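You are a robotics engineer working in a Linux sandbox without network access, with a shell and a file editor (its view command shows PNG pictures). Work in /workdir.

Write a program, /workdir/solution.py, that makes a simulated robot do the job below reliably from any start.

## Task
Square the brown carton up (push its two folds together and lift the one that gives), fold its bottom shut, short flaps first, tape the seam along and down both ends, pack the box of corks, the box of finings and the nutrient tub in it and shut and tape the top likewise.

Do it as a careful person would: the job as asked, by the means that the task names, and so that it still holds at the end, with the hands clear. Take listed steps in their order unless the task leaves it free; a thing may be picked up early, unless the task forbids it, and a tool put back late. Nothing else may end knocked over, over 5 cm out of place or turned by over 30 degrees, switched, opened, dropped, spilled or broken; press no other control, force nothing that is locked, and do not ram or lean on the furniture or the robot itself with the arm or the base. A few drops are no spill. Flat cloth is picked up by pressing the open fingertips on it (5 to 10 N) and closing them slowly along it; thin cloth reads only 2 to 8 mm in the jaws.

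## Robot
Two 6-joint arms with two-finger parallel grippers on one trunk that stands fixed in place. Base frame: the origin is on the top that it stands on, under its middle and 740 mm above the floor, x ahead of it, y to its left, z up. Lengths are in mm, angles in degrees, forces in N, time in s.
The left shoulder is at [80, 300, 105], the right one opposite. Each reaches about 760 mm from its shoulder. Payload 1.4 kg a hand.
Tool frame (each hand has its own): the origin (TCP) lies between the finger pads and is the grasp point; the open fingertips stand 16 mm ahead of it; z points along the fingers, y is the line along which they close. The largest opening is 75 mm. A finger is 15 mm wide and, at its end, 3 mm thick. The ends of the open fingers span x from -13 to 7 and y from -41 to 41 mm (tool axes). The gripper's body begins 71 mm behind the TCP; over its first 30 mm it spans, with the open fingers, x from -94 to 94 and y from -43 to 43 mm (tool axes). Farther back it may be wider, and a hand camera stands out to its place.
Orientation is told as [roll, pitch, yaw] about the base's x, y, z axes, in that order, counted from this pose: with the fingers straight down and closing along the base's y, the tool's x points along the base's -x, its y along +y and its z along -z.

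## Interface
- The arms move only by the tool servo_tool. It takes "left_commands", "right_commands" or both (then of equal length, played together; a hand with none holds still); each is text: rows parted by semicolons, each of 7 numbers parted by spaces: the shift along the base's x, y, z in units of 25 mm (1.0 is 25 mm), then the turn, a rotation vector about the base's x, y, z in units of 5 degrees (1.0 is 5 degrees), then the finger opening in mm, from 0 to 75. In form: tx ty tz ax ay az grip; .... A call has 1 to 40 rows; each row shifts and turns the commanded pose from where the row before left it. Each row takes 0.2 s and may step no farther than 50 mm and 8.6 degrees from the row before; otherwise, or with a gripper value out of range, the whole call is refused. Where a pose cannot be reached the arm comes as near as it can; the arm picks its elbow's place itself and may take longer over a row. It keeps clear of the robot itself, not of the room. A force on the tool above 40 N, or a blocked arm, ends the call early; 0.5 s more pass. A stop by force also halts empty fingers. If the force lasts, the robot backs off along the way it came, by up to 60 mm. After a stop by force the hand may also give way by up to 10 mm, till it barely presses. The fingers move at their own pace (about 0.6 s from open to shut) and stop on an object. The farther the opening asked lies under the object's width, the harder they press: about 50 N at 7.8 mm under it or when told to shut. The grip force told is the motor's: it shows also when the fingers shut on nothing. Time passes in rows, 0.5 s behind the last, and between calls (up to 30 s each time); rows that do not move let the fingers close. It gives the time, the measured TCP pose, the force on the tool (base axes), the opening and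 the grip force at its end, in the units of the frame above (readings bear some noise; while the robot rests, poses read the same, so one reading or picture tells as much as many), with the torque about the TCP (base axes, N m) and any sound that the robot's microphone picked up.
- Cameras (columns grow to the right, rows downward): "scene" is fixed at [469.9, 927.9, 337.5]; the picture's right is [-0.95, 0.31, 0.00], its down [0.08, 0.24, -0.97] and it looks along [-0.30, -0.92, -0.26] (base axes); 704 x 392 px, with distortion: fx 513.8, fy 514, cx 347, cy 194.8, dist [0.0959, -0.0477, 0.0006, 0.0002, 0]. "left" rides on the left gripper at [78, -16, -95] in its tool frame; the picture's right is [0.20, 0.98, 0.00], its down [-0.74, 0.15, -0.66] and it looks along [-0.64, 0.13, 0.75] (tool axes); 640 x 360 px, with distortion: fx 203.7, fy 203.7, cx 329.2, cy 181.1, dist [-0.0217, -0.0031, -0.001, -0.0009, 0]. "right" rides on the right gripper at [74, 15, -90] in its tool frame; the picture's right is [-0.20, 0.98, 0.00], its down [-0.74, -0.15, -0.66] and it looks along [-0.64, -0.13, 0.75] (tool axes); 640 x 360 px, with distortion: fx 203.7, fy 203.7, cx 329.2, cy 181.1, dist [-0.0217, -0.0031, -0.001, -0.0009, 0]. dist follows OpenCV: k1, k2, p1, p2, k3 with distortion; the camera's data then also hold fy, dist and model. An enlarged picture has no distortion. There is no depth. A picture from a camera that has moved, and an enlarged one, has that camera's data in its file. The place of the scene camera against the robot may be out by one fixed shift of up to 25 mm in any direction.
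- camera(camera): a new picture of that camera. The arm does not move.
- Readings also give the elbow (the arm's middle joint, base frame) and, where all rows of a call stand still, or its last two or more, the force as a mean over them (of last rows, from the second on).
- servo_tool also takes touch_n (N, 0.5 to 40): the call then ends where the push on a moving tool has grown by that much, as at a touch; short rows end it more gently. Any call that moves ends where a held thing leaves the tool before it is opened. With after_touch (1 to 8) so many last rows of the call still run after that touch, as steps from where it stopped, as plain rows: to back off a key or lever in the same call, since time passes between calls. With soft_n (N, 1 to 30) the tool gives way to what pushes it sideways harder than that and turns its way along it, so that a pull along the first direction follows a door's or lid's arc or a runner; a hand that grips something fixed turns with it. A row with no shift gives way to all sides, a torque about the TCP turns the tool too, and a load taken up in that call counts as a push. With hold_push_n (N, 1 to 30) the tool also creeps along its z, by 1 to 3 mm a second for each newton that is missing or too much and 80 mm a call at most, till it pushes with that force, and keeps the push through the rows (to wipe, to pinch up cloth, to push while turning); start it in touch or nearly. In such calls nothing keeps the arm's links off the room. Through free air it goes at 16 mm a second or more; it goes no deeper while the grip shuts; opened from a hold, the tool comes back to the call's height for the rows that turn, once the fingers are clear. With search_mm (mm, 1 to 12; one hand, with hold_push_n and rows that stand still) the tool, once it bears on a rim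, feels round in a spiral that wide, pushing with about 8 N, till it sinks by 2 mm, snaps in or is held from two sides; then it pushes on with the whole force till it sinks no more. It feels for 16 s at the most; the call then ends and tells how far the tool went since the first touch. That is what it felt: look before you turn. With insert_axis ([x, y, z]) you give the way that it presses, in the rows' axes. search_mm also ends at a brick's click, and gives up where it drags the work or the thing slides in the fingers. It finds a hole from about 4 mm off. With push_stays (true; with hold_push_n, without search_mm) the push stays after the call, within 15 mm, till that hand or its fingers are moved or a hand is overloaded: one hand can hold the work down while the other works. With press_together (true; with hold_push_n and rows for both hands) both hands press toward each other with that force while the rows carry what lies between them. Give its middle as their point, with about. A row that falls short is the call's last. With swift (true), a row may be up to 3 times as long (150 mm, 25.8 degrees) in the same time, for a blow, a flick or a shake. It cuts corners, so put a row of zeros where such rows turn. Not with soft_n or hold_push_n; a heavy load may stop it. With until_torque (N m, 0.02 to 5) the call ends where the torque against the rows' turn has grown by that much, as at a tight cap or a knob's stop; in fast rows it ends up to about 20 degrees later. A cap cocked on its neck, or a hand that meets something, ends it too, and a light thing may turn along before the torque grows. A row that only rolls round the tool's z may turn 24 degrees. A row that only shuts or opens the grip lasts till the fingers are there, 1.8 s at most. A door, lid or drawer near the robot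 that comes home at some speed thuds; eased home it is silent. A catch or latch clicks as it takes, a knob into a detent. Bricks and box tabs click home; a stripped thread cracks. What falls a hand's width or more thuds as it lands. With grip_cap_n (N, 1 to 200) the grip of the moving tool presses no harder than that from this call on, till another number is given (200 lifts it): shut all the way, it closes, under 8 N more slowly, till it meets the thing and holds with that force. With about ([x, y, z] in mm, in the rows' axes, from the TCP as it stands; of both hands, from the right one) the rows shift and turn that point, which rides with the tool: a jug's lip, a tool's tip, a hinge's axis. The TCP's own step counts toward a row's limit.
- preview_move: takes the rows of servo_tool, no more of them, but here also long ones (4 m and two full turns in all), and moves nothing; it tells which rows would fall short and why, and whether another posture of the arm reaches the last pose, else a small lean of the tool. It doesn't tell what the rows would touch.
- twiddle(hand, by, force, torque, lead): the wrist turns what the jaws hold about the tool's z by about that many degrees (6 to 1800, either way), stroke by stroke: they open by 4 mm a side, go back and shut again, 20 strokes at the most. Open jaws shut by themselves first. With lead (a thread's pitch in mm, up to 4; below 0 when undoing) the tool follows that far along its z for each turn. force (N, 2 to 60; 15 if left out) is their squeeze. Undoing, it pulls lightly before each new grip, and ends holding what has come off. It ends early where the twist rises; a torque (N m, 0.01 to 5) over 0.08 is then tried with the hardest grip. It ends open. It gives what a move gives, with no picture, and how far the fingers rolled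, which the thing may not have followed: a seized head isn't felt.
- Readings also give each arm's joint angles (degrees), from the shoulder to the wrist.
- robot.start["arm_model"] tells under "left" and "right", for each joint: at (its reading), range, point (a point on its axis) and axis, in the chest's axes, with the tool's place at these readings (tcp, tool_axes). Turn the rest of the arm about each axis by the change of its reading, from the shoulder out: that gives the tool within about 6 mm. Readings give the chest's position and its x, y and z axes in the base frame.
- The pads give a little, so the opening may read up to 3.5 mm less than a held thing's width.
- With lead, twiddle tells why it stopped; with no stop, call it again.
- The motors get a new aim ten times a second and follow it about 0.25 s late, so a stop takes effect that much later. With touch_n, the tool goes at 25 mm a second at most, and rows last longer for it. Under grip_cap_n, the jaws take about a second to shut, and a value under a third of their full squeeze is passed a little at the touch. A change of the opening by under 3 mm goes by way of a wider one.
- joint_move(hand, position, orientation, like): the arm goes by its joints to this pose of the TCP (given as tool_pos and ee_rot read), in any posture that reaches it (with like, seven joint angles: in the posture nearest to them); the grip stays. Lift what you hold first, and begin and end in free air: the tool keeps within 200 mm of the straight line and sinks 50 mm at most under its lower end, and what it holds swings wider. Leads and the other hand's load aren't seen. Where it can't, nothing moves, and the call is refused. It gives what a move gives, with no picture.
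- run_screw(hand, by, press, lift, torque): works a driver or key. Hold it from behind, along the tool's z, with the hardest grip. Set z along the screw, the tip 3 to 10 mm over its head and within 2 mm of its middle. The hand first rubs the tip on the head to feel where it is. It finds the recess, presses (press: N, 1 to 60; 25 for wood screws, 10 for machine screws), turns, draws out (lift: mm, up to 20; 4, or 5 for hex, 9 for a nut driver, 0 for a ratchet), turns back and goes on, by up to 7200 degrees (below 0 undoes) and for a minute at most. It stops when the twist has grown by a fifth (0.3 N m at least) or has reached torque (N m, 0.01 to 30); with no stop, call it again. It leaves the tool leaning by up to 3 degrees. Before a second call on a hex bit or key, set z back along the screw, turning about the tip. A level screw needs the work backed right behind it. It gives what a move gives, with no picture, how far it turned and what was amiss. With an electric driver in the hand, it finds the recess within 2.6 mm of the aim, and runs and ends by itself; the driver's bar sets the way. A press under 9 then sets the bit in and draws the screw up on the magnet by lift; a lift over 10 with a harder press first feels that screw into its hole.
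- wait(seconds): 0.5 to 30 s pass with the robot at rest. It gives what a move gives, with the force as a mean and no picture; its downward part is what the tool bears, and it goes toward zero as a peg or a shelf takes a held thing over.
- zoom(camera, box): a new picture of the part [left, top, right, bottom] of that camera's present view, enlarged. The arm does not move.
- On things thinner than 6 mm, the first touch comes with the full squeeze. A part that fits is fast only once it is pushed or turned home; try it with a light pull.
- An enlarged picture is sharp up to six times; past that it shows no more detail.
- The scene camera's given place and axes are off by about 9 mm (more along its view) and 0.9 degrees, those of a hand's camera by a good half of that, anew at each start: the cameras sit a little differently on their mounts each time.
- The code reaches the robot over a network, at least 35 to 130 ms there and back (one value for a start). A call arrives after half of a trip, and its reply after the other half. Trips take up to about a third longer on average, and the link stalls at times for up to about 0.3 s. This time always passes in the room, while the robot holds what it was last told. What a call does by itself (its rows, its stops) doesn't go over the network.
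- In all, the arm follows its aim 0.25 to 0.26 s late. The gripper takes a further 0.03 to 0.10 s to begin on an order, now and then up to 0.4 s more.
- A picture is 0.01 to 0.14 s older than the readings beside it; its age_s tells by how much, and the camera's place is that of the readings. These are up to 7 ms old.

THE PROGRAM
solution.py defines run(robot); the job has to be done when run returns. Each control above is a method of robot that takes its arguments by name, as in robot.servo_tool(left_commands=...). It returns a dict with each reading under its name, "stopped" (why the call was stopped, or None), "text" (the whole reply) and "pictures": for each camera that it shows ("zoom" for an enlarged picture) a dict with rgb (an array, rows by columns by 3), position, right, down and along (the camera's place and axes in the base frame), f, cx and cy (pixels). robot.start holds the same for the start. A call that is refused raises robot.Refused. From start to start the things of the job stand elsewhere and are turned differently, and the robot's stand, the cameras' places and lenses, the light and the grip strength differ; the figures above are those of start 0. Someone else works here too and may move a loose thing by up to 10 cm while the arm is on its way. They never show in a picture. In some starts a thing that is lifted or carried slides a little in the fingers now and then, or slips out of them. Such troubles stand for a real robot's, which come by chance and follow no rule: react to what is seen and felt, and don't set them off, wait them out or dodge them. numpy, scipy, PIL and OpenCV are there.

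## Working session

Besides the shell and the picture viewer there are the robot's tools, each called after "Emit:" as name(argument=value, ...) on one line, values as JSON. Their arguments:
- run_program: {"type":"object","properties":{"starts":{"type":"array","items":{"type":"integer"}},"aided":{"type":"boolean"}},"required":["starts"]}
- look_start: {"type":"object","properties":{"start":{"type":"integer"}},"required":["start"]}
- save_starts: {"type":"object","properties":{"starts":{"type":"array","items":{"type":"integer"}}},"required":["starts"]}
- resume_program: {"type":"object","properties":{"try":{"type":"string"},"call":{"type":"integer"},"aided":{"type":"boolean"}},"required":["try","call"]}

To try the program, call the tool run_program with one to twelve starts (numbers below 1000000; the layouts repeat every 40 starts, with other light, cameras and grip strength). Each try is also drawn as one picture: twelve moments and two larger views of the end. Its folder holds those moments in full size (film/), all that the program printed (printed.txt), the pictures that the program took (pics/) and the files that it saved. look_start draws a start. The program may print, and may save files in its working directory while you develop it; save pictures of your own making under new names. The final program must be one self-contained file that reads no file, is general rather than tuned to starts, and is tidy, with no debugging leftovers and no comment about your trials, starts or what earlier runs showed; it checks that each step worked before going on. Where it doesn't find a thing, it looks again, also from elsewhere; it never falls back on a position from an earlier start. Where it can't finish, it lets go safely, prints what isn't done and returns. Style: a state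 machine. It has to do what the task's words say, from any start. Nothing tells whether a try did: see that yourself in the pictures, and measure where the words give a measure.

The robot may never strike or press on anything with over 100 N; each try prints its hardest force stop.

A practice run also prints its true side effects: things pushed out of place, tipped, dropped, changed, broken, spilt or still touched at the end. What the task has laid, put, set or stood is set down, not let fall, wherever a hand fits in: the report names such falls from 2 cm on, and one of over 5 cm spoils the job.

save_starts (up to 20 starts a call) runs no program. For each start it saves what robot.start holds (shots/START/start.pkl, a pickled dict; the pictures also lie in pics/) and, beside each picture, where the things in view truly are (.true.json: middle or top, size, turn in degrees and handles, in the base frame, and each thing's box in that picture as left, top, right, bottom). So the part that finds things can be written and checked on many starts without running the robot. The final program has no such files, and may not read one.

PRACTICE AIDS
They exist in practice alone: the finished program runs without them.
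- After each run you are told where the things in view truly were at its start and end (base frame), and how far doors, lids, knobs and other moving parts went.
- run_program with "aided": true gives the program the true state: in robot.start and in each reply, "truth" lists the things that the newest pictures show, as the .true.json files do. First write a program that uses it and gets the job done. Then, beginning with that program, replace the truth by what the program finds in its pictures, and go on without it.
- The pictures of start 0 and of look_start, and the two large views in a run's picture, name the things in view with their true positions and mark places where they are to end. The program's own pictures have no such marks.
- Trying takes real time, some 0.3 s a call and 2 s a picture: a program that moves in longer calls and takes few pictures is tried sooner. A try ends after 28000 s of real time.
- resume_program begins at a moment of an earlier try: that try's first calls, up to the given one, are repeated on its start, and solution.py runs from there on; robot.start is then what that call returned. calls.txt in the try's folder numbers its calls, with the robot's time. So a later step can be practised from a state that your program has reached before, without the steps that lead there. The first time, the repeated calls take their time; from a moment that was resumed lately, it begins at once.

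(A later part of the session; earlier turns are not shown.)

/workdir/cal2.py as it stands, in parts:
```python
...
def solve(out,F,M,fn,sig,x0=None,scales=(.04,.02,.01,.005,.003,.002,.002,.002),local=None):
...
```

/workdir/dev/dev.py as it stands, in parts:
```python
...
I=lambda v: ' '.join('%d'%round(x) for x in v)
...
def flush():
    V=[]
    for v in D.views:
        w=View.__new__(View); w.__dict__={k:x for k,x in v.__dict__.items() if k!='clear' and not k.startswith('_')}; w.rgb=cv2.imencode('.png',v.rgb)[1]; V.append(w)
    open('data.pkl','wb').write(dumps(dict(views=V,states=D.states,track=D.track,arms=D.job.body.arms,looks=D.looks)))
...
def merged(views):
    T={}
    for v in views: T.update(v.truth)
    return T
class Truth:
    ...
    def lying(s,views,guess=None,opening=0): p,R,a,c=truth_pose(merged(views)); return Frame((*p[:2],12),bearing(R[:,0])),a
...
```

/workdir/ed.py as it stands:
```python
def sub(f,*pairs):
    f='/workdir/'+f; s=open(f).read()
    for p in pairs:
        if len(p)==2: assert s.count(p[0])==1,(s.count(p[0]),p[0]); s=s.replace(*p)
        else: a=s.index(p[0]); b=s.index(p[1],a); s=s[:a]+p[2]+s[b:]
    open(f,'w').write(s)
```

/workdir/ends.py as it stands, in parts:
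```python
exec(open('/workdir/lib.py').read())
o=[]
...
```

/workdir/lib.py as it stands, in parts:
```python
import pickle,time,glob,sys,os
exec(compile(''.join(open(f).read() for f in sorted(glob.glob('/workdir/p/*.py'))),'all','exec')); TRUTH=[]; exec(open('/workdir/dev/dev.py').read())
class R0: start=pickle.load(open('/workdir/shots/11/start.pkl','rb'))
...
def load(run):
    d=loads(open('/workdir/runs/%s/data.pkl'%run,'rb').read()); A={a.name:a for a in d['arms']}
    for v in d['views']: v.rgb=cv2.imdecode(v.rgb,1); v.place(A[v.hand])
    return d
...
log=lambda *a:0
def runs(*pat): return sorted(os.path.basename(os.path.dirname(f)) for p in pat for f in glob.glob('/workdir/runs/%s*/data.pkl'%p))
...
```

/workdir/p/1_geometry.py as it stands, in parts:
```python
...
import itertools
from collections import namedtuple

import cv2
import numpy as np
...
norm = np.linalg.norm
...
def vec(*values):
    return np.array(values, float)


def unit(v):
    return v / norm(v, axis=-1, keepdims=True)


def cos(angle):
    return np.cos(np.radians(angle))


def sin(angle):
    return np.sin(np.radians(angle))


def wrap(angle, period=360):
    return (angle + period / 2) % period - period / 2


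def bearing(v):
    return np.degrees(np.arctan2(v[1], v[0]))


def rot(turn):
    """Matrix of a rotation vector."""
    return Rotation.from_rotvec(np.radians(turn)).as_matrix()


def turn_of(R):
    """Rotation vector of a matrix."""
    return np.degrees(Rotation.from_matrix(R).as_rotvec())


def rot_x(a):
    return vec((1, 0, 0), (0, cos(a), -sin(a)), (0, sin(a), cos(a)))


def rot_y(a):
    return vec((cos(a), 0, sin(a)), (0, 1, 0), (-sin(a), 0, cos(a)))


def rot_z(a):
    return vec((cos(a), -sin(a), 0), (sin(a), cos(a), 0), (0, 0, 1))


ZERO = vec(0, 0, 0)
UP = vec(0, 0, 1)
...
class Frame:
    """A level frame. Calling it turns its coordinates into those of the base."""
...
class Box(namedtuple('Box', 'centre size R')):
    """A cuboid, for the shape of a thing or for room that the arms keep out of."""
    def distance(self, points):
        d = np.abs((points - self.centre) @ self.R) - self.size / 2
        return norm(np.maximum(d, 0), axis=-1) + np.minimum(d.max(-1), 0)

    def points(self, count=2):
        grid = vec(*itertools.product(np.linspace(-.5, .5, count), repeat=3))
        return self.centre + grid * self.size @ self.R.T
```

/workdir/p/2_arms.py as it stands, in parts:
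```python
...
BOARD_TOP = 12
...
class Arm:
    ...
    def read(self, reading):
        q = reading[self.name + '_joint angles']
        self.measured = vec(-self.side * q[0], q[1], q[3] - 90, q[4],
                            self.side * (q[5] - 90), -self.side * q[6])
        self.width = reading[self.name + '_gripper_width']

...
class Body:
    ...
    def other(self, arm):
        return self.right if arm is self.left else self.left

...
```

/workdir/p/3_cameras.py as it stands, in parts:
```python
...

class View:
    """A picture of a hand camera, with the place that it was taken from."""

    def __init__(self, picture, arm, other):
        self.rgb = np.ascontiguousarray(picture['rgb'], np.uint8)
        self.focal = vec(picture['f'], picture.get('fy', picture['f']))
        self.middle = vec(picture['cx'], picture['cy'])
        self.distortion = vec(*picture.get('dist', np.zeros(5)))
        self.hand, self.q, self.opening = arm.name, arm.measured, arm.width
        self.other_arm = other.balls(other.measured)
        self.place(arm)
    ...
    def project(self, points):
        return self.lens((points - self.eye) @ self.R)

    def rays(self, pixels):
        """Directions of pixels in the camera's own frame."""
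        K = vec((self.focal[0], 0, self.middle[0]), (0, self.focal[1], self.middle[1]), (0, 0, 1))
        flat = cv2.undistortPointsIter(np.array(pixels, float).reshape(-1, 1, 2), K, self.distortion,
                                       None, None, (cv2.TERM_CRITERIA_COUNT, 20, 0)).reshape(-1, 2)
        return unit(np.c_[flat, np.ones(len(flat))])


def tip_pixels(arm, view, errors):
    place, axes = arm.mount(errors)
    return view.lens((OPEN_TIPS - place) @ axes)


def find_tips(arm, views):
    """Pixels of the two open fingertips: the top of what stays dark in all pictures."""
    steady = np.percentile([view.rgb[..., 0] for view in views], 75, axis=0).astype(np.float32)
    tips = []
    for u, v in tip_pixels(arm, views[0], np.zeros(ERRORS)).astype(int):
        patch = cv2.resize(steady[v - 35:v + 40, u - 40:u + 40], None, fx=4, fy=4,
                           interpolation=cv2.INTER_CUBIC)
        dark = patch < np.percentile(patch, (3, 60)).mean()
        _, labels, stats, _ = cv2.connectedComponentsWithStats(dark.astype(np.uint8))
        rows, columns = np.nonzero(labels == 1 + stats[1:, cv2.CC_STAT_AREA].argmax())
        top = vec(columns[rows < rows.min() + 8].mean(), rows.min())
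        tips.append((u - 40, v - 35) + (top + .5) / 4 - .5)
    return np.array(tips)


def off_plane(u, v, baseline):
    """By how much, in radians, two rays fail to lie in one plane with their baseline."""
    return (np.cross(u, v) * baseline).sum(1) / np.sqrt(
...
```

View /workdir/pics/a.png

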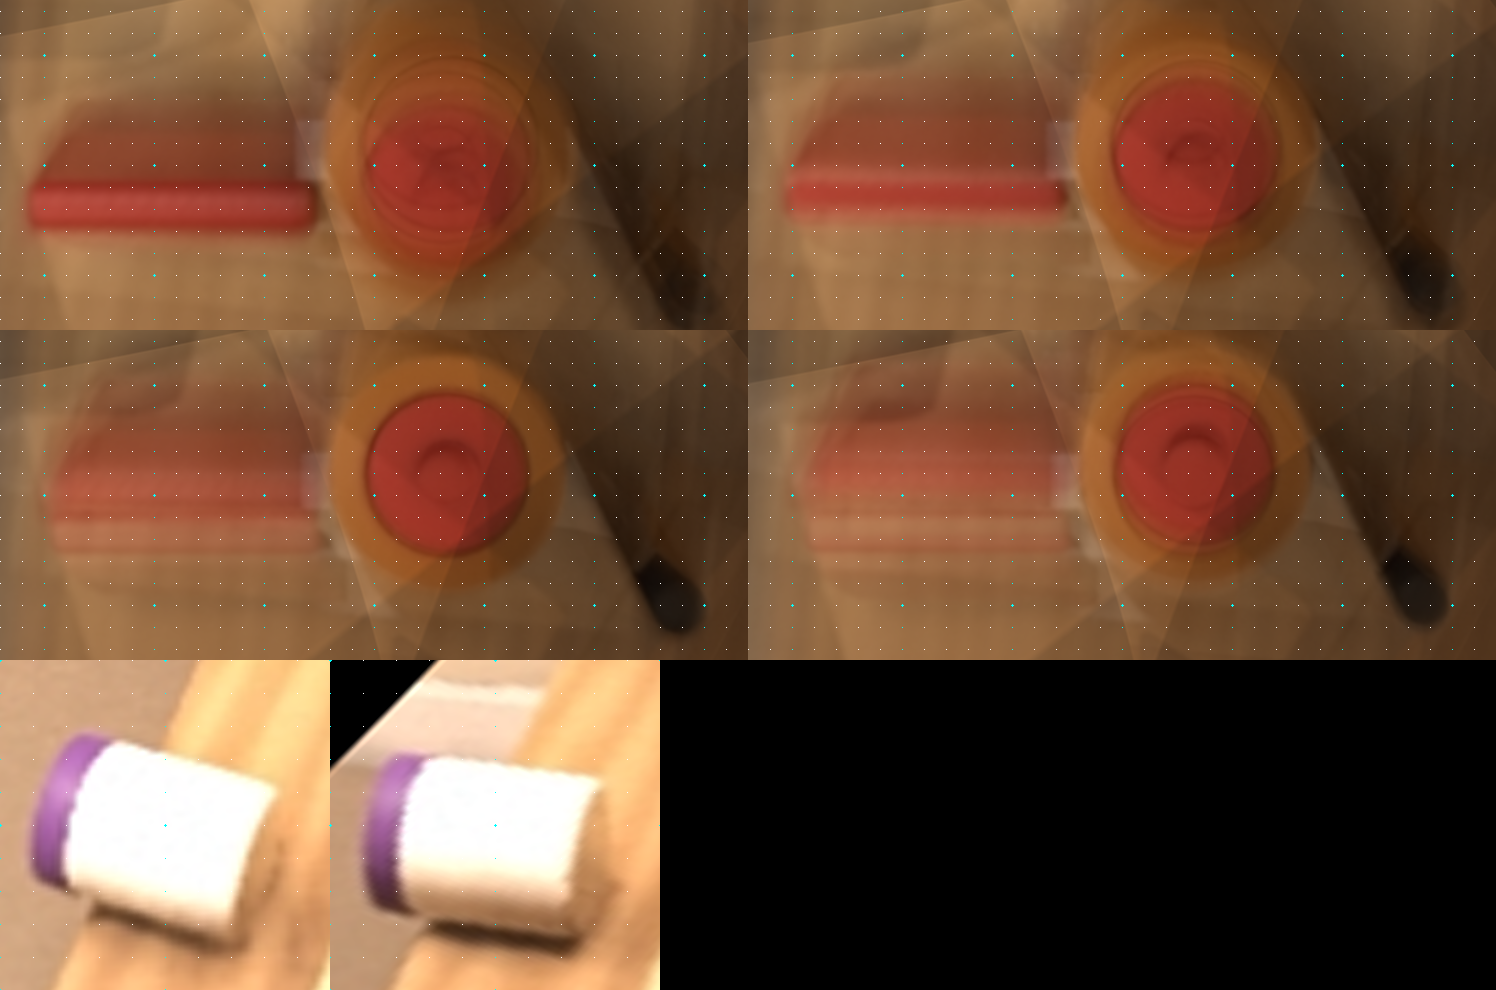

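```bash
cd /workdir && python3 - <<'E'
from ed import sub
sub('p/1_geometry.py',("from collections import namedtuple\n","from collections import namedtuple\nfrom functools import cached_property\n"),
("""        return self.centre + grid * self.size @ self.R.T
""",'''        return self.centre + grid * self.size @ self.R.T

    def placed(self, origin, R):
        return Box(origin + R @ self.centre, self.size, R @ self.R)

    def hides(self, points, eye):
        start, ray = (points - self.centre) @ self.R, (eye - points) @ self.R + 1e-9
        half = (self.size / 2 - .2) * np.sign(ray)
        return np.maximum(((-half - start) / ray).max(-1), 0) < np.minimum(((half - start) / ray).min(-1), 1)
'''))
sub('p/3_cameras.py',("""        return unit(np.c_[flat, np.ones(len(flat))])
""",'''        return unit(np.c_[flat, np.ones(len(flat))])

    def shows(self, points):
        """Which points lie in the picture and are not covered by the robot."""
        ahead = unit(points - self.eye) @ self.R[:, 2] > .45
        return ahead & (sample(self.clear.astype(np.uint8), self.project(points)) > 0)

    def scale(self, points):
        """Pixels per mm at some points."""
        return self.focal[0] / np.median((points - self.eye) @ self.R[:, 2])

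    @cached_property
    def tones(self):
        """Logarithms of brightness, of red over green and of green over blue."""
        red, green, blue = cv2.split(np.log(blurred(self.rgb.astype(np.float32), .7) + 6))
        return cv2.merge([(red + green + blue) / 3, red - green, green - blue])

    @cached_property
    def edges(self):
        """How clear an edge each pixel is, as a vector at twice the angle of its gradient."""
        gx, gy = (cv2.Sobel(self.tones, cv2.CV_32F, *order, scale=1 / 8) for order in ((1, 0), (0, 1)))
        xx, yy, xy = (gx * gx).sum(2), (gy * gy).sum(2), (gx * gy).sum(2)
        weight = self.clear / (.5 * (xx + yy) + blurred(xx + yy, 2) + .025**2)
        return cv2.merge([(xx - yy) * weight, 2 * xy * weight])
'''),("\n\nclass View:",'''

def blurred(image, width):
    return cv2.GaussianBlur(image, (0, 0), width) if width > .5 else image


def sample(image, pixels):
    """The values of an image at an array of pixels; zero outside of it."""
    count = pixels.size // 2
    rows = np.zeros((count // 512 + 1, 512, 2), np.float32)
    rows.reshape(-1, 2)[:count] = np.clip(pixels.reshape(-1, 2), -9, 9999)
    values = cv2.remap(image, rows, None, cv2.INTER_LINEAR)
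    return values.reshape(-1, *image.shape[2:])[:count].reshape(pixels.shape[:-1] + image.shape[2:])


class View:'''))
sub('dev/dev.py',("if k!='clear' and not k.startswith('_')","if k not in('clear','tones','edges')"))
E
cat > p/4_sight.py <<'E'
# --------------------------------------------------------------------------------------------
# Finding things: the edges of their shapes are fitted to those in the pictures
# --------------------------------------------------------------------------------------------

LENGTH, WIDTH, HEIGHT, FLAP = 220, 150, 101, 75
STILTS_RIM, UPRIGHT_RIM, FLOOR = 189, 114.8, 19.5
BOARD = vec(860, 330, BOARD_TOP)
GUN_HEIGHT = BOARD_TOP + 29
CORKS, FININGS, TUB = 'box of corks', 'box of finings', 'nutrient tub'
GUN = 'tape gun'
ITEMS = {CORKS: vec(92, 48, 50), FININGS: vec(75, 36, 55), TUB: vec(50, 50, 64)}
FOLDING = (0, 10, 20, 30, 40, 50, 60, 75, 88)

# How much a pixel has of a thing's telling colour, from its red over green and green over blue.
COLOURS = {CORKS: lambda a, b: (.5 * b - a - .08) / .1,
           FININGS: lambda a, b: np.minimum(a - .5 * b - .2, b) / .15,
           TUB: lambda a, b: np.minimum(a, -b - .05) / .15,
           GUN: lambda a, b: np.minimum(a - b - .3, b + .1) / .2}


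class Shape(namedtuple('Shape', 'points tangents solids')):
    """Points along a thing's edges, the edges' directions there, and boxes that may hide them."""

    def __add__(self, other):
        return Shape(np.r_[self.points, other.points], np.r_[self.tangents, other.tangents],
                     self.solids + other.solids)

    def placed(self, origin, R):
        return Shape(origin + self.points @ R.T, self.tangents @ R.T,
                     [solid.placed(origin, R) for solid in self.solids])

    def seen_in(self, views):
        """Pairs of a view and the numbers of the points that it shows."""
        for view in views:
            seen = np.flatnonzero(view.shows(self.points))
            for solid in self.solids:
                seen = seen[~solid.hides(self.points[seen], view.eye)]
            if len(seen) > 9:
                yield view, seen


def box_shape(box, spacing):
    points, tangents = [], []
    for axis in np.flatnonzero(box.size >= spacing):
        count = round(box.size[axis] / spacing)
        grid = vec(*itertools.product((np.arange(count) + .5) / count - .5, (-.5, .5), (-.5, .5)))
        points.append(np.roll(grid, axis, 1) * box.size)
        tangents.append(np.tile(box.R[:, axis], (len(grid), 1)))
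    return Shape(box.centre + np.vstack(points) @ box.R.T, np.vstack(tangents), [box])


def drum_shape(centre, circles):
    """An upright cylinder with circles of (radius, height) on it."""
    angles = np.arange(0, 360, 10)
    out = np.c_[cos(angles), sin(angles), 0 * angles]
    radii, heights = vec(*circles).T
    core = vec(1.35 * radii.max(), 1.35 * radii.max(), 2 * heights.max())
    return Shape(np.vstack([centre + radius * out + height * UP for radius, height in circles]),
                 np.tile(np.cross(UP, out), (len(circles), 1)),
                 [Box(centre, core, rot_z(angle)) for angle in (0, 30, 60)])


def carton_shape(opening, upper=(0, 0, 0, 0), lower=(0, 0, 0, 0)):
    """The standing carton about its middle. Flaps go in the order right, far, left, near."""
    long, short = vec(LENGTH, 0, 0), WIDTH * vec(cos(opening), sin(opening), 0)
    plates = []
    for k, (side, beside) in enumerate(((long, -short), (short, long), (-long, short), (-short, -long))):
        along, length, height = unit(side), (LENGTH, WIDTH)[k % 2], HEIGHT - 7 * (k % 2)
        out = np.cross(along, UP)
        middle = beside / 2 + 2 * out
        plates.append(Box(middle, vec(length, 4, height), np.c_[along, out, UP]))
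        for way, angle in ((UP, upper[k]), (-UP, lower[k])):
            reach, face = way * cos(angle) - out * sin(angle), out * cos(angle) + way * sin(angle)
            plates.append(Box(middle + (height * way + FLAP * reach) / 2, vec(length - 3, 4, FLAP),
                              np.c_[along, face, reach]))
    shapes = [box_shape(plate, 16) for plate in plates]
    return sum(shapes[1:], shapes[0])


def lying_shape(opening):
    """The carton on its side, in the frame of the wall that it lies on."""
    return carton_shape(opening).placed(vec(0, 0, 4) + WIDTH / 2 * vec(0, cos(opening), sin(opening)),
                                        np.roll(np.eye(3), 1, 0))


ROLL_SHAPE = drum_shape(vec(37, 8, 0), ((37, 24), (54.5, 24), (54.5, -24)))
SHAPES = {CORKS: box_shape(Box(ZERO, ITEMS[CORKS], np.eye(3)), 7),
          FININGS: box_shape(Box(ZERO, ITEMS[FININGS], np.eye(3)), 7),
          TUB: drum_shape(ZERO, ((25, 32), (25, 21), (23.5, -32))),
          GUN: ROLL_SHAPE + box_shape(Box(vec(-88, -17, 0), vec(130, 21, 22), np.eye(3)), 7)}

Match = namedtuple('Match', 'score pose')


def trace(view, points, tangents):
    """Pixels of edge points, and the directions across the edges there."""
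    pixels = view.project(points)
    return pixels, unit(view.project(points + tangents) - pixels + 1e-9)[..., ::-1] * (1, -1)


def agreement(edges, pixels, normals):
    """From 1 where the picture has an edge that runs as expected, to -1 where one crosses it."""
    values, x, y = sample(edges, pixels), normals[..., 0], normals[..., 1]
    return values[..., 0] * (x * x - y * y) + values[..., 1] * 2 * x * y


def sweep(shape, views, shifts, step):
    """A rough score for each of many shifts of a shape, which lie a step apart."""
    total = np.zeros(len(shifts))
    for view in views:
        middle = shape.placed(shifts.mean(0), np.eye(3))
        seen = np.flatnonzero(~np.any([solid.hides(middle.points, view.eye) for solid in middle.solids], 0))
        seen = seen[np.linspace(0, len(seen) - 1, 40).astype(int)]
        edges = view.soft_edges(round(.4 * step * view.focal[0] / norm(middle.points.mean(0) - view.eye)))
        total += agreement(edges, *trace(view, shifts[:, None] + shape.points[seen], shape.tangents[seen])).mean(1)
    return total


def grid(centre, reach, step):
    """Level places round a centre, as far as a reach along x and y."""
    x, y = (step * np.arange(-(r // step), r // step + 1) for r in np.broadcast_to(reach, 2))
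    return centre + vec(*itertools.product(x, y, (0,)))


def fit(shape_at, views, pose, doubt, reaches=(24, 12, 6, 6)):
    """Shifts the numbers of a pose till the shape's edges lie on those of the pictures."""
    first = pose = vec(*pose)
    doubt, across = vec(*doubt), np.linspace(-1, 1, 17)
    for reach in reaches:
        shape = shape_at(pose)
        nudged = np.array([shape_at(pose + nudge).points for nudge in np.eye(len(pose)) * .1])
        strengths, slopes = [np.zeros((0, len(across)))], [np.zeros((0, len(pose)))]
        for view, seen in shape.seen_in(views):
            pixels, normals = trace(view, shape.points[seen], shape.tangents[seen])
            span = max(3, reach * view.scale(shape.points[seen]))
            strengths.append(agreement(view.soft_edges(int(span / 8)), pixels[:, None] + span * across[:, None] * normals[:, None],
                                       normals[:, None]))
            slopes.append(((view.project(nudged[:, seen]) - pixels) * normals).sum(-1).T / (.1 * span))
        strength, slope = np.maximum(np.vstack(strengths), 0)**2, np.vstack(slopes)
        change = np.zeros(len(pose))
        for width in np.geomspace(.5, .2, 12):
            pull = strength * np.exp(-.5 * ((across - (slope @ change)[:, None]) / width)**2)
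            pull = pull / (pull.sum(1, keepdims=True) + .15) / width**2 / 20
            change = np.linalg.solve(slope.T * pull.sum(1) @ slope + np.diag(doubt**-2),
                                     slope.T @ (pull @ across) - (pose - first) / doubt**2)
        pose = pose + change
    return Match(score(shape_at(pose), views), pose)


def score(shape, views):
    values = [agreement(view.edges, *trace(view, shape.points[seen], shape.tangents[seen]))
              for view, seen in shape.seen_in(views)]
    return np.concatenate([np.zeros(10)] + values).mean()


def level(shape, height):
    """For a shape that only slides and turns: the shape at a pose of (x, y, yaw)."""
    return lambda pose: shape.placed(vec(*pose[:2], height), rot_z(pose[2]))


def likely_poses(shape, views, places, step, yaws, count):
    """The best few (x, y, yaw) of a shape among some places and turns."""
    found = []
    for yaw in yaws:
        scores = sweep(shape.placed(ZERO, rot_z(yaw)), views, places, step)
        found.append((scores.max(), *places[scores.argmax(), :2], yaw))
    return [pose for _, *pose in sorted(found, reverse=True)[:count]]


def best(matches):
    return max(matches, key=lambda match: match.score)


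def clearest(views, points, count):
    """The views that show most of some points, and from nearest."""
    merits = [view.shows(points).mean() / norm(points.mean(0) - view.eye) for view in views]
    return [views[i] for i in np.argsort(merits)[::-1][:count] if merits[i] > 0]


def colour_votes(name, views, points):
    """For each point, how much of a thing's colour the views show round it."""
    total, count = np.zeros(len(points)), np.full(len(points), .5 + len(views) / 12)
    for view in views:
        colour = np.clip(COLOURS[name](view.tones[..., 1], view.tones[..., 2]), 0, 1) * view.clear
        seen = view.shows(points)
        total += seen * np.sqrt(sample(blurred(colour, 4), view.project(points)))
        count += seen
    return total / count


class Sight:
    def board(self, views):
        shape = box_shape(Box(ZERO, BOARD, np.eye(3)), 20)
        places = grid(vec(320, 120, BOARD_TOP / 2), (80, 230), 12)
        poses = likely_poses(shape, views[::2], places, 12, range(80, 101, 2), 3)
        self.match = match = best(fit(level(shape, BOARD_TOP / 2), views, pose, (30, 30, 5)) for pose in poses)
        return Box(vec(*match.pose[:2], BOARD_TOP / 2), BOARD, rot_z(match.pose[2]))

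    def item(self, name, views, board, around=vec(310, -130, 0), reach=(260, 330)):
        shape, size = SHAPES[name], ITEMS[name]
        points = np.vstack([grid(vec(*around[:2], z), reach, 10) for z in (30, 45, 60)])
        votes, matches = colour_votes(name, views, points), []
        while votes.max() > .08 and len(matches) < 10 and not any(match.score > .3 for match in matches):
            spot = points[votes.argmax()]
            votes[norm(points - spot, axis=1) < 70] = 0
            near = clearest(views, grid(spot, 40, 20), 10)
            places, options = grid(spot * (1, 1, 0), 36, 6), []
            places[board.distance(places + UP) < 0] += BOARD_TOP * UP
            for rest in (np.eye(3), rot_x(90), rot_y(90))[:2 if name == TUB else 3]:
                turns = 180 if name != TUB else 1 if rest[2, 2] > .5 else 360
                for yaw in range(0, turns, 12):
                    R, height = rot_z(yaw) @ rest, abs(rest[2]) @ size / 2 * UP
                    scores = sweep(shape.placed(height, R), near, places, 6)
                    options.append(Match(scores.max(), Box(places[scores.argmax()] + height, size, R)))
            for _, box in sorted(options, key=lambda option: -option.score)[:5]:
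                matches.append(self.fit_item(name, near, box, (10, 10, 5, 6, 6, 10)))
        self.match = match = best(matches)
        return match.pose

    def fit_item(self, name, views, box, doubt):
        match = fit(lambda pose: SHAPES[name].placed(pose[:3], rot(pose[3:]) @ box.R),
                    views, (*box.centre, 0, 0, 0), doubt, (10, 6, 5))
        return Match(match.score, Box(match.pose[:3], box.size, rot(match.pose[3:]) @ box.R))

    def gun(self, views, around=vec(320, 450, 0), reach=(220, 260)):
        points = grid(vec(*around[:2], GUN_HEIGHT + 24), reach, 10)
        spot = points[sum(colour_votes(GUN, views, points + shift) for shift in grid(ZERO, 20, 20)[::2]).argmax()]
        near = clearest(views, grid(spot, 120, 40), 10)
        poses = likely_poses(SHAPES[GUN], near, grid(spot - 24 * UP, 56, 8), 8, range(0, 360, 8), 4)
        self.match = match = best(fit(lambda pose: SHAPES[GUN].placed(pose[:3], rot_z(pose[3])), near,
                         (x, y, GUN_HEIGHT, yaw), (10, 10, 2, 8), (12, 6, 5)) for x, y, yaw in poses)
        return Frame(match.pose[:3], match.pose[3])

    def flat(self, views, around=vec(320, 170, 0), reach=(130, 230)):
        shape = lying_shape(2).placed(vec(0, -WIDTH / 2, 0), np.eye(3))
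        places = grid(vec(*around[:2], BOARD_TOP), reach, 14)
        poses = likely_poses(shape, clearest(views, places, 14), places, 14, range(0, 180, 5), 4)
        self.match = match = best(fit(level(shape, BOARD_TOP), clearest(views, grid(vec(x, y, 0), 180, 60), 12), (x, y, yaw + flip), (20, 20, 5))
                     for x, y, yaw in poses for flip in (0, 180))
        x, y, yaw = match.pose
        return Frame(Frame((x, y, BOARD_TOP), yaw)(0, -WIDTH / 2, 0), wrap(yaw))


E
python3 - <<'E'
from ed import sub
sub('p/3_cameras.py',("""        return cv2.merge([(xx - yy) * weight, 2 * xy * weight])
""","""        return cv2.merge([(xx - yy) * weight, 2 * xy * weight])

    @lru_cache(64)
    def soft_edges(self, blur):
        return blurred(self.edges, blur) * max(1, blur)**.5
"""))
sub('p/1_geometry.py',("import cached_property","import cached_property, lru_cache"))
E
cat > ev1.py <<'E'
exec(open('/workdir/lib.py').read()); cv2.setNumThreads(1)
W=sys.argv[1].split(',')
def one(r):
    V=[v for v in load(r)['views'] if v.state=='survey']; T=merged(V); S=Sight(); o=[r[9:].ljust(4)]; board=Truth().board(V); t=time.time()
    def rep(k,e,a):
        nonlocal t; o.append('%s(%s|%.1f) %.2f %ds'%(k,I(e),a,S.match.score,time.time()-t)); t=time.time()
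    if 'b' in W: b=S.board(V); rep('B',(b.centre-board.centre)[:2],turn_of(b.R@board.R.T)[2])
    if 'i' in W:
        for n in ITEMS:
            b=S.item(n,V,board); g=Truth().item(n,V); rep(n.split()[-1][0],b.centre-g.centre,(wrap(bearing(b.R[:,0])-T[n]['yaw'],180) if n!=TUB else 0)); o.append('t%d'%(np.degrees(np.arccos(abs(b.R[2,2])))-T[n]['tilt']))
    if 'g' in W: b=S.gun(V); g=Truth().gun(V); rep('G',b.origin-g.origin,wrap(b.yaw-g.yaw))
    if 'f' in W: b=S.flat(V); g=Truth().lying(V)[0]; rep('F',(b.origin-g.origin)[:2],wrap(b.yaw-g.yaw))
    return ' '.join(o)
from multiprocessing import Pool
for x in Pool(2).imap(one,runs(*sys.argv[2:])): print(x,flush=True)
E
export OMP_NUM_THREADS=1; time python3 ev1.py b,i,g,f 058 057 052
```

```text
1    B(2 0|-0.2) 0.63 1s c(2 0 0|-0.7) 0.65 0s t1 f(3 -1 -4|-0.1) 0.61 0s t0 t(2 0 -2|0.0) 0.66 0s t0 G(3 0 0|0.8) 0.65 1s F(1 -2|-0.2) 0.42 3s
3    B(-3 2|-0.8) 0.40 1s c(1 1 -2|0.1) 0.64 0s t1 f(0 0 -4|0.6) 0.52 0s t0 t(1 0 -3|0.0) 0.58 0s t1 G(3 1 -1|0.4) 0.61 0s F(0 1|-0.3) 0.35 3s
34   B(2 1|0.1) 0.44 1s c(3 0 -3|0.4) 0.57 0s t0 f(4 -1 -3|1.1) 0.64 0s t1 t(5 -1 -6|0.0) 0.62 0s t0 G(0 -1 0|1.3) 0.57 1s F(1 0|-0.3) 0.42 3s
7    B(1 4|0.0) 0.43 1s c(0 4 0|-0.5) 0.69 0s t1 f(1 4 2|0.1) 0.60 0s t-1 t(2 3 -1|0.0) 0.66 0s t0 G(5 2 0|0.8) 0.58 1s F(2 2|-0.6) 0.38 3s
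125  B(3 0|0.2) 0.58 1s c(2 0 0|0.1) 0.65 0s t-1 f(2 -1 -1|0.1) 0.57 0s t0 t(3 -1 -3|0.0) 0.72 0s t0 G(3 -1 1|1.3) 0.60 1s F(3 -1|-0.9) 0.41 3s
172  B(-1 0|0.2) 0.53 1s c(3 -2 0|1.0) 0.62 0s t1 f(2 0 -4|1.0) 0.58 0s t0 t(2 -1 -5|0.0) 0.64 0s t0 G(-1 -3 0|1.0) 0.63 1s F(-1 -1|-0.7) 0.38 3s
214  B(1 0|0.3) 0.39 1s c(4 -1 -1|0.3) 0.71 0s t0 f(3 1 -5|0.4) 0.61 0s t0 t(3 1 -3|0.0) 0.69 0s t0 G(3 -2 -1|1.5) 0.63 1s F(3 0|-0.4) 0.36 2s
256  B(1 0|-0.2) 0.42 1s c(2 0 1|-0.4) 0.67 0s t1 f(2 0 -2|-0.3) 0.58 0s t0 t(3 0 -6|0.0) 0.70 0s t0 G(2 0 0|0.5) 0.62 0s F(2 -1|-0.1) 0.39 3s
307  B(2 -1|-0.1) 0.52 1s c(3 0 2|-0.1) 0.70 0s t0 f(2 -1 0|0.0) 0.64 0s t1 t(1 -1 -2|0.0) 0.63 0s t0 G(4 -1 -1|0.9) 0.67 0s F(88 284|179.3) 0.29 3s
356  B(2 0|-0.0) 0.43 1s c(3 0 2|-0.1) 0.67 0s t1 f(1 0 -3|0.5) 0.63 0s t1 t(2 1 1|0.0) 0.62 0s t0 G(3 -1 -1|0.8) 0.67 1s F(2 0|-0.4) 0.38 3s
42   B(-1 1|0.7) 0.55 1s c(3 -2 1|-0.2) 0.63 0s t1 f(3 0 -2|0.2) 0.59 0s t0 t(2 -1 0|0.0) 0.66 0s t0 G(-1 -1 1|1.6) 0.59 1s F(-1 -2|-0.7) 0.39 3s
84   B(2 -1|-0.4) 0.50 1s c(3 -2 0|0.2) 0.67 0s t1 f(3 -1 -2|-0.2) 0.65 0s t1 t(3 -1 -1|0.0) 0.63 0s t1 G(2 -1 -2|0.5) 0.63 1s F(0 -1|-0.7) 0.39 3s
400  B(1 3|-0.0) 0.61 1s c(3 1 -2|0.1) 0.64 0s t0 f(3 2 -5|0.4) 0.69 0s t-1 t(2 1 0|0.0) 0.68 0s t1 G(2 1 0|1.0) 0.63 1s F(1 1|-0.4) 0.41 3s
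448  B(0 2|-0.4) 0.59 1s c(1 1 0|-0.2) 0.61 0s t1 f(1 1 3|0.7) 0.62 0s t-1 t(2 1 1|0.0) 0.69 0s t1 G(0 0 0|0.4) 0.62 1s F(0 0|-0.8) 0.40 3s
579  B(1 2|0.6) 0.58 1s c(3 1 -2|-0.1) 0.59 0s t0 f(2 0 0|-0.1) 0.59 0s t-1 t(3 0 -2|0.0) 0.66 0s t0 G(1 -1 -1|1.4) 0.62 1s F(1 0|-1.0) 0.37 3s
626  B(2 1|-0.2) 0.58 1s c(3 -1 -1|0.1) 0.69 0s t0 f(2 0 -1|0.4) 0.67 0s t-1 t(4 -1 -2|0.0) 0.65 0s t0 G(1 -1 1|1.0) 0.63 1s F(2 0|-0.5) 0.39 3s
715  B(-6 -182|-0.1) 0.41 1s c(1 2 1|-0.5) 0.60 0s t1 f(1 2 -3|-0.3) 0.57 0s t0 t(1 2 5|0.0) 0.57 0s t-2 G(2 -1 0|0.7) 0.55 0s F(2 2|-0.8) 0.35 2s
799  B(-1 0|-0.1) 0.63 1s c(1 -1 1|0.6) 0.65 0s t1 f(2 0 -1|-0.5) 0.64 0s t0 t(2 0 -5|0.0) 0.58 0s t0 G(-1 -1 -1|0.6) 0.61 0s F(0 -1|-0.6) 0.40 3s
real	1m11.529s
user	2m18.608s
sys	0m1.048s
```

```bash
cd /workdir && ls && wc -l p/*.py dev/*.py *.py
```

```text
__pycache__
build.py
cal.json
cal1.py
cal2.py
cal3.py
dev
dry.py
ed.py
ends.py
ev1.py
info.pkl
kin.py
last.sh
lib.py
m11.pkl
m2.pkl
m3.pkl
mk.sh
mont.py
ortho.py
p
pics
runs
shots
solution.py
src
start0
t.py
tips.py
tr.py
x11.pkl
x2.pkl
x3.pkl
   133 p/1_geometry.py
   357 p/2_arms.py
   205 p/3_cameras.py
   243 p/4_sight.py
   672 p/5_job.py
   136 dev/dev.py
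     8 dev/x_poster.py
    14 build.py
    34 cal1.py
    44 cal2.py
    18 cal3.py
    34 dry.py
     6 ed.py
    10 ends.py
    15 ev1.py
    26 kin.py
    31 lib.py
    10 mont.py
    22 ortho.py
  1464 solution.py
    10 t.py
    26 tips.py
    15 tr.py
  3533 total
```

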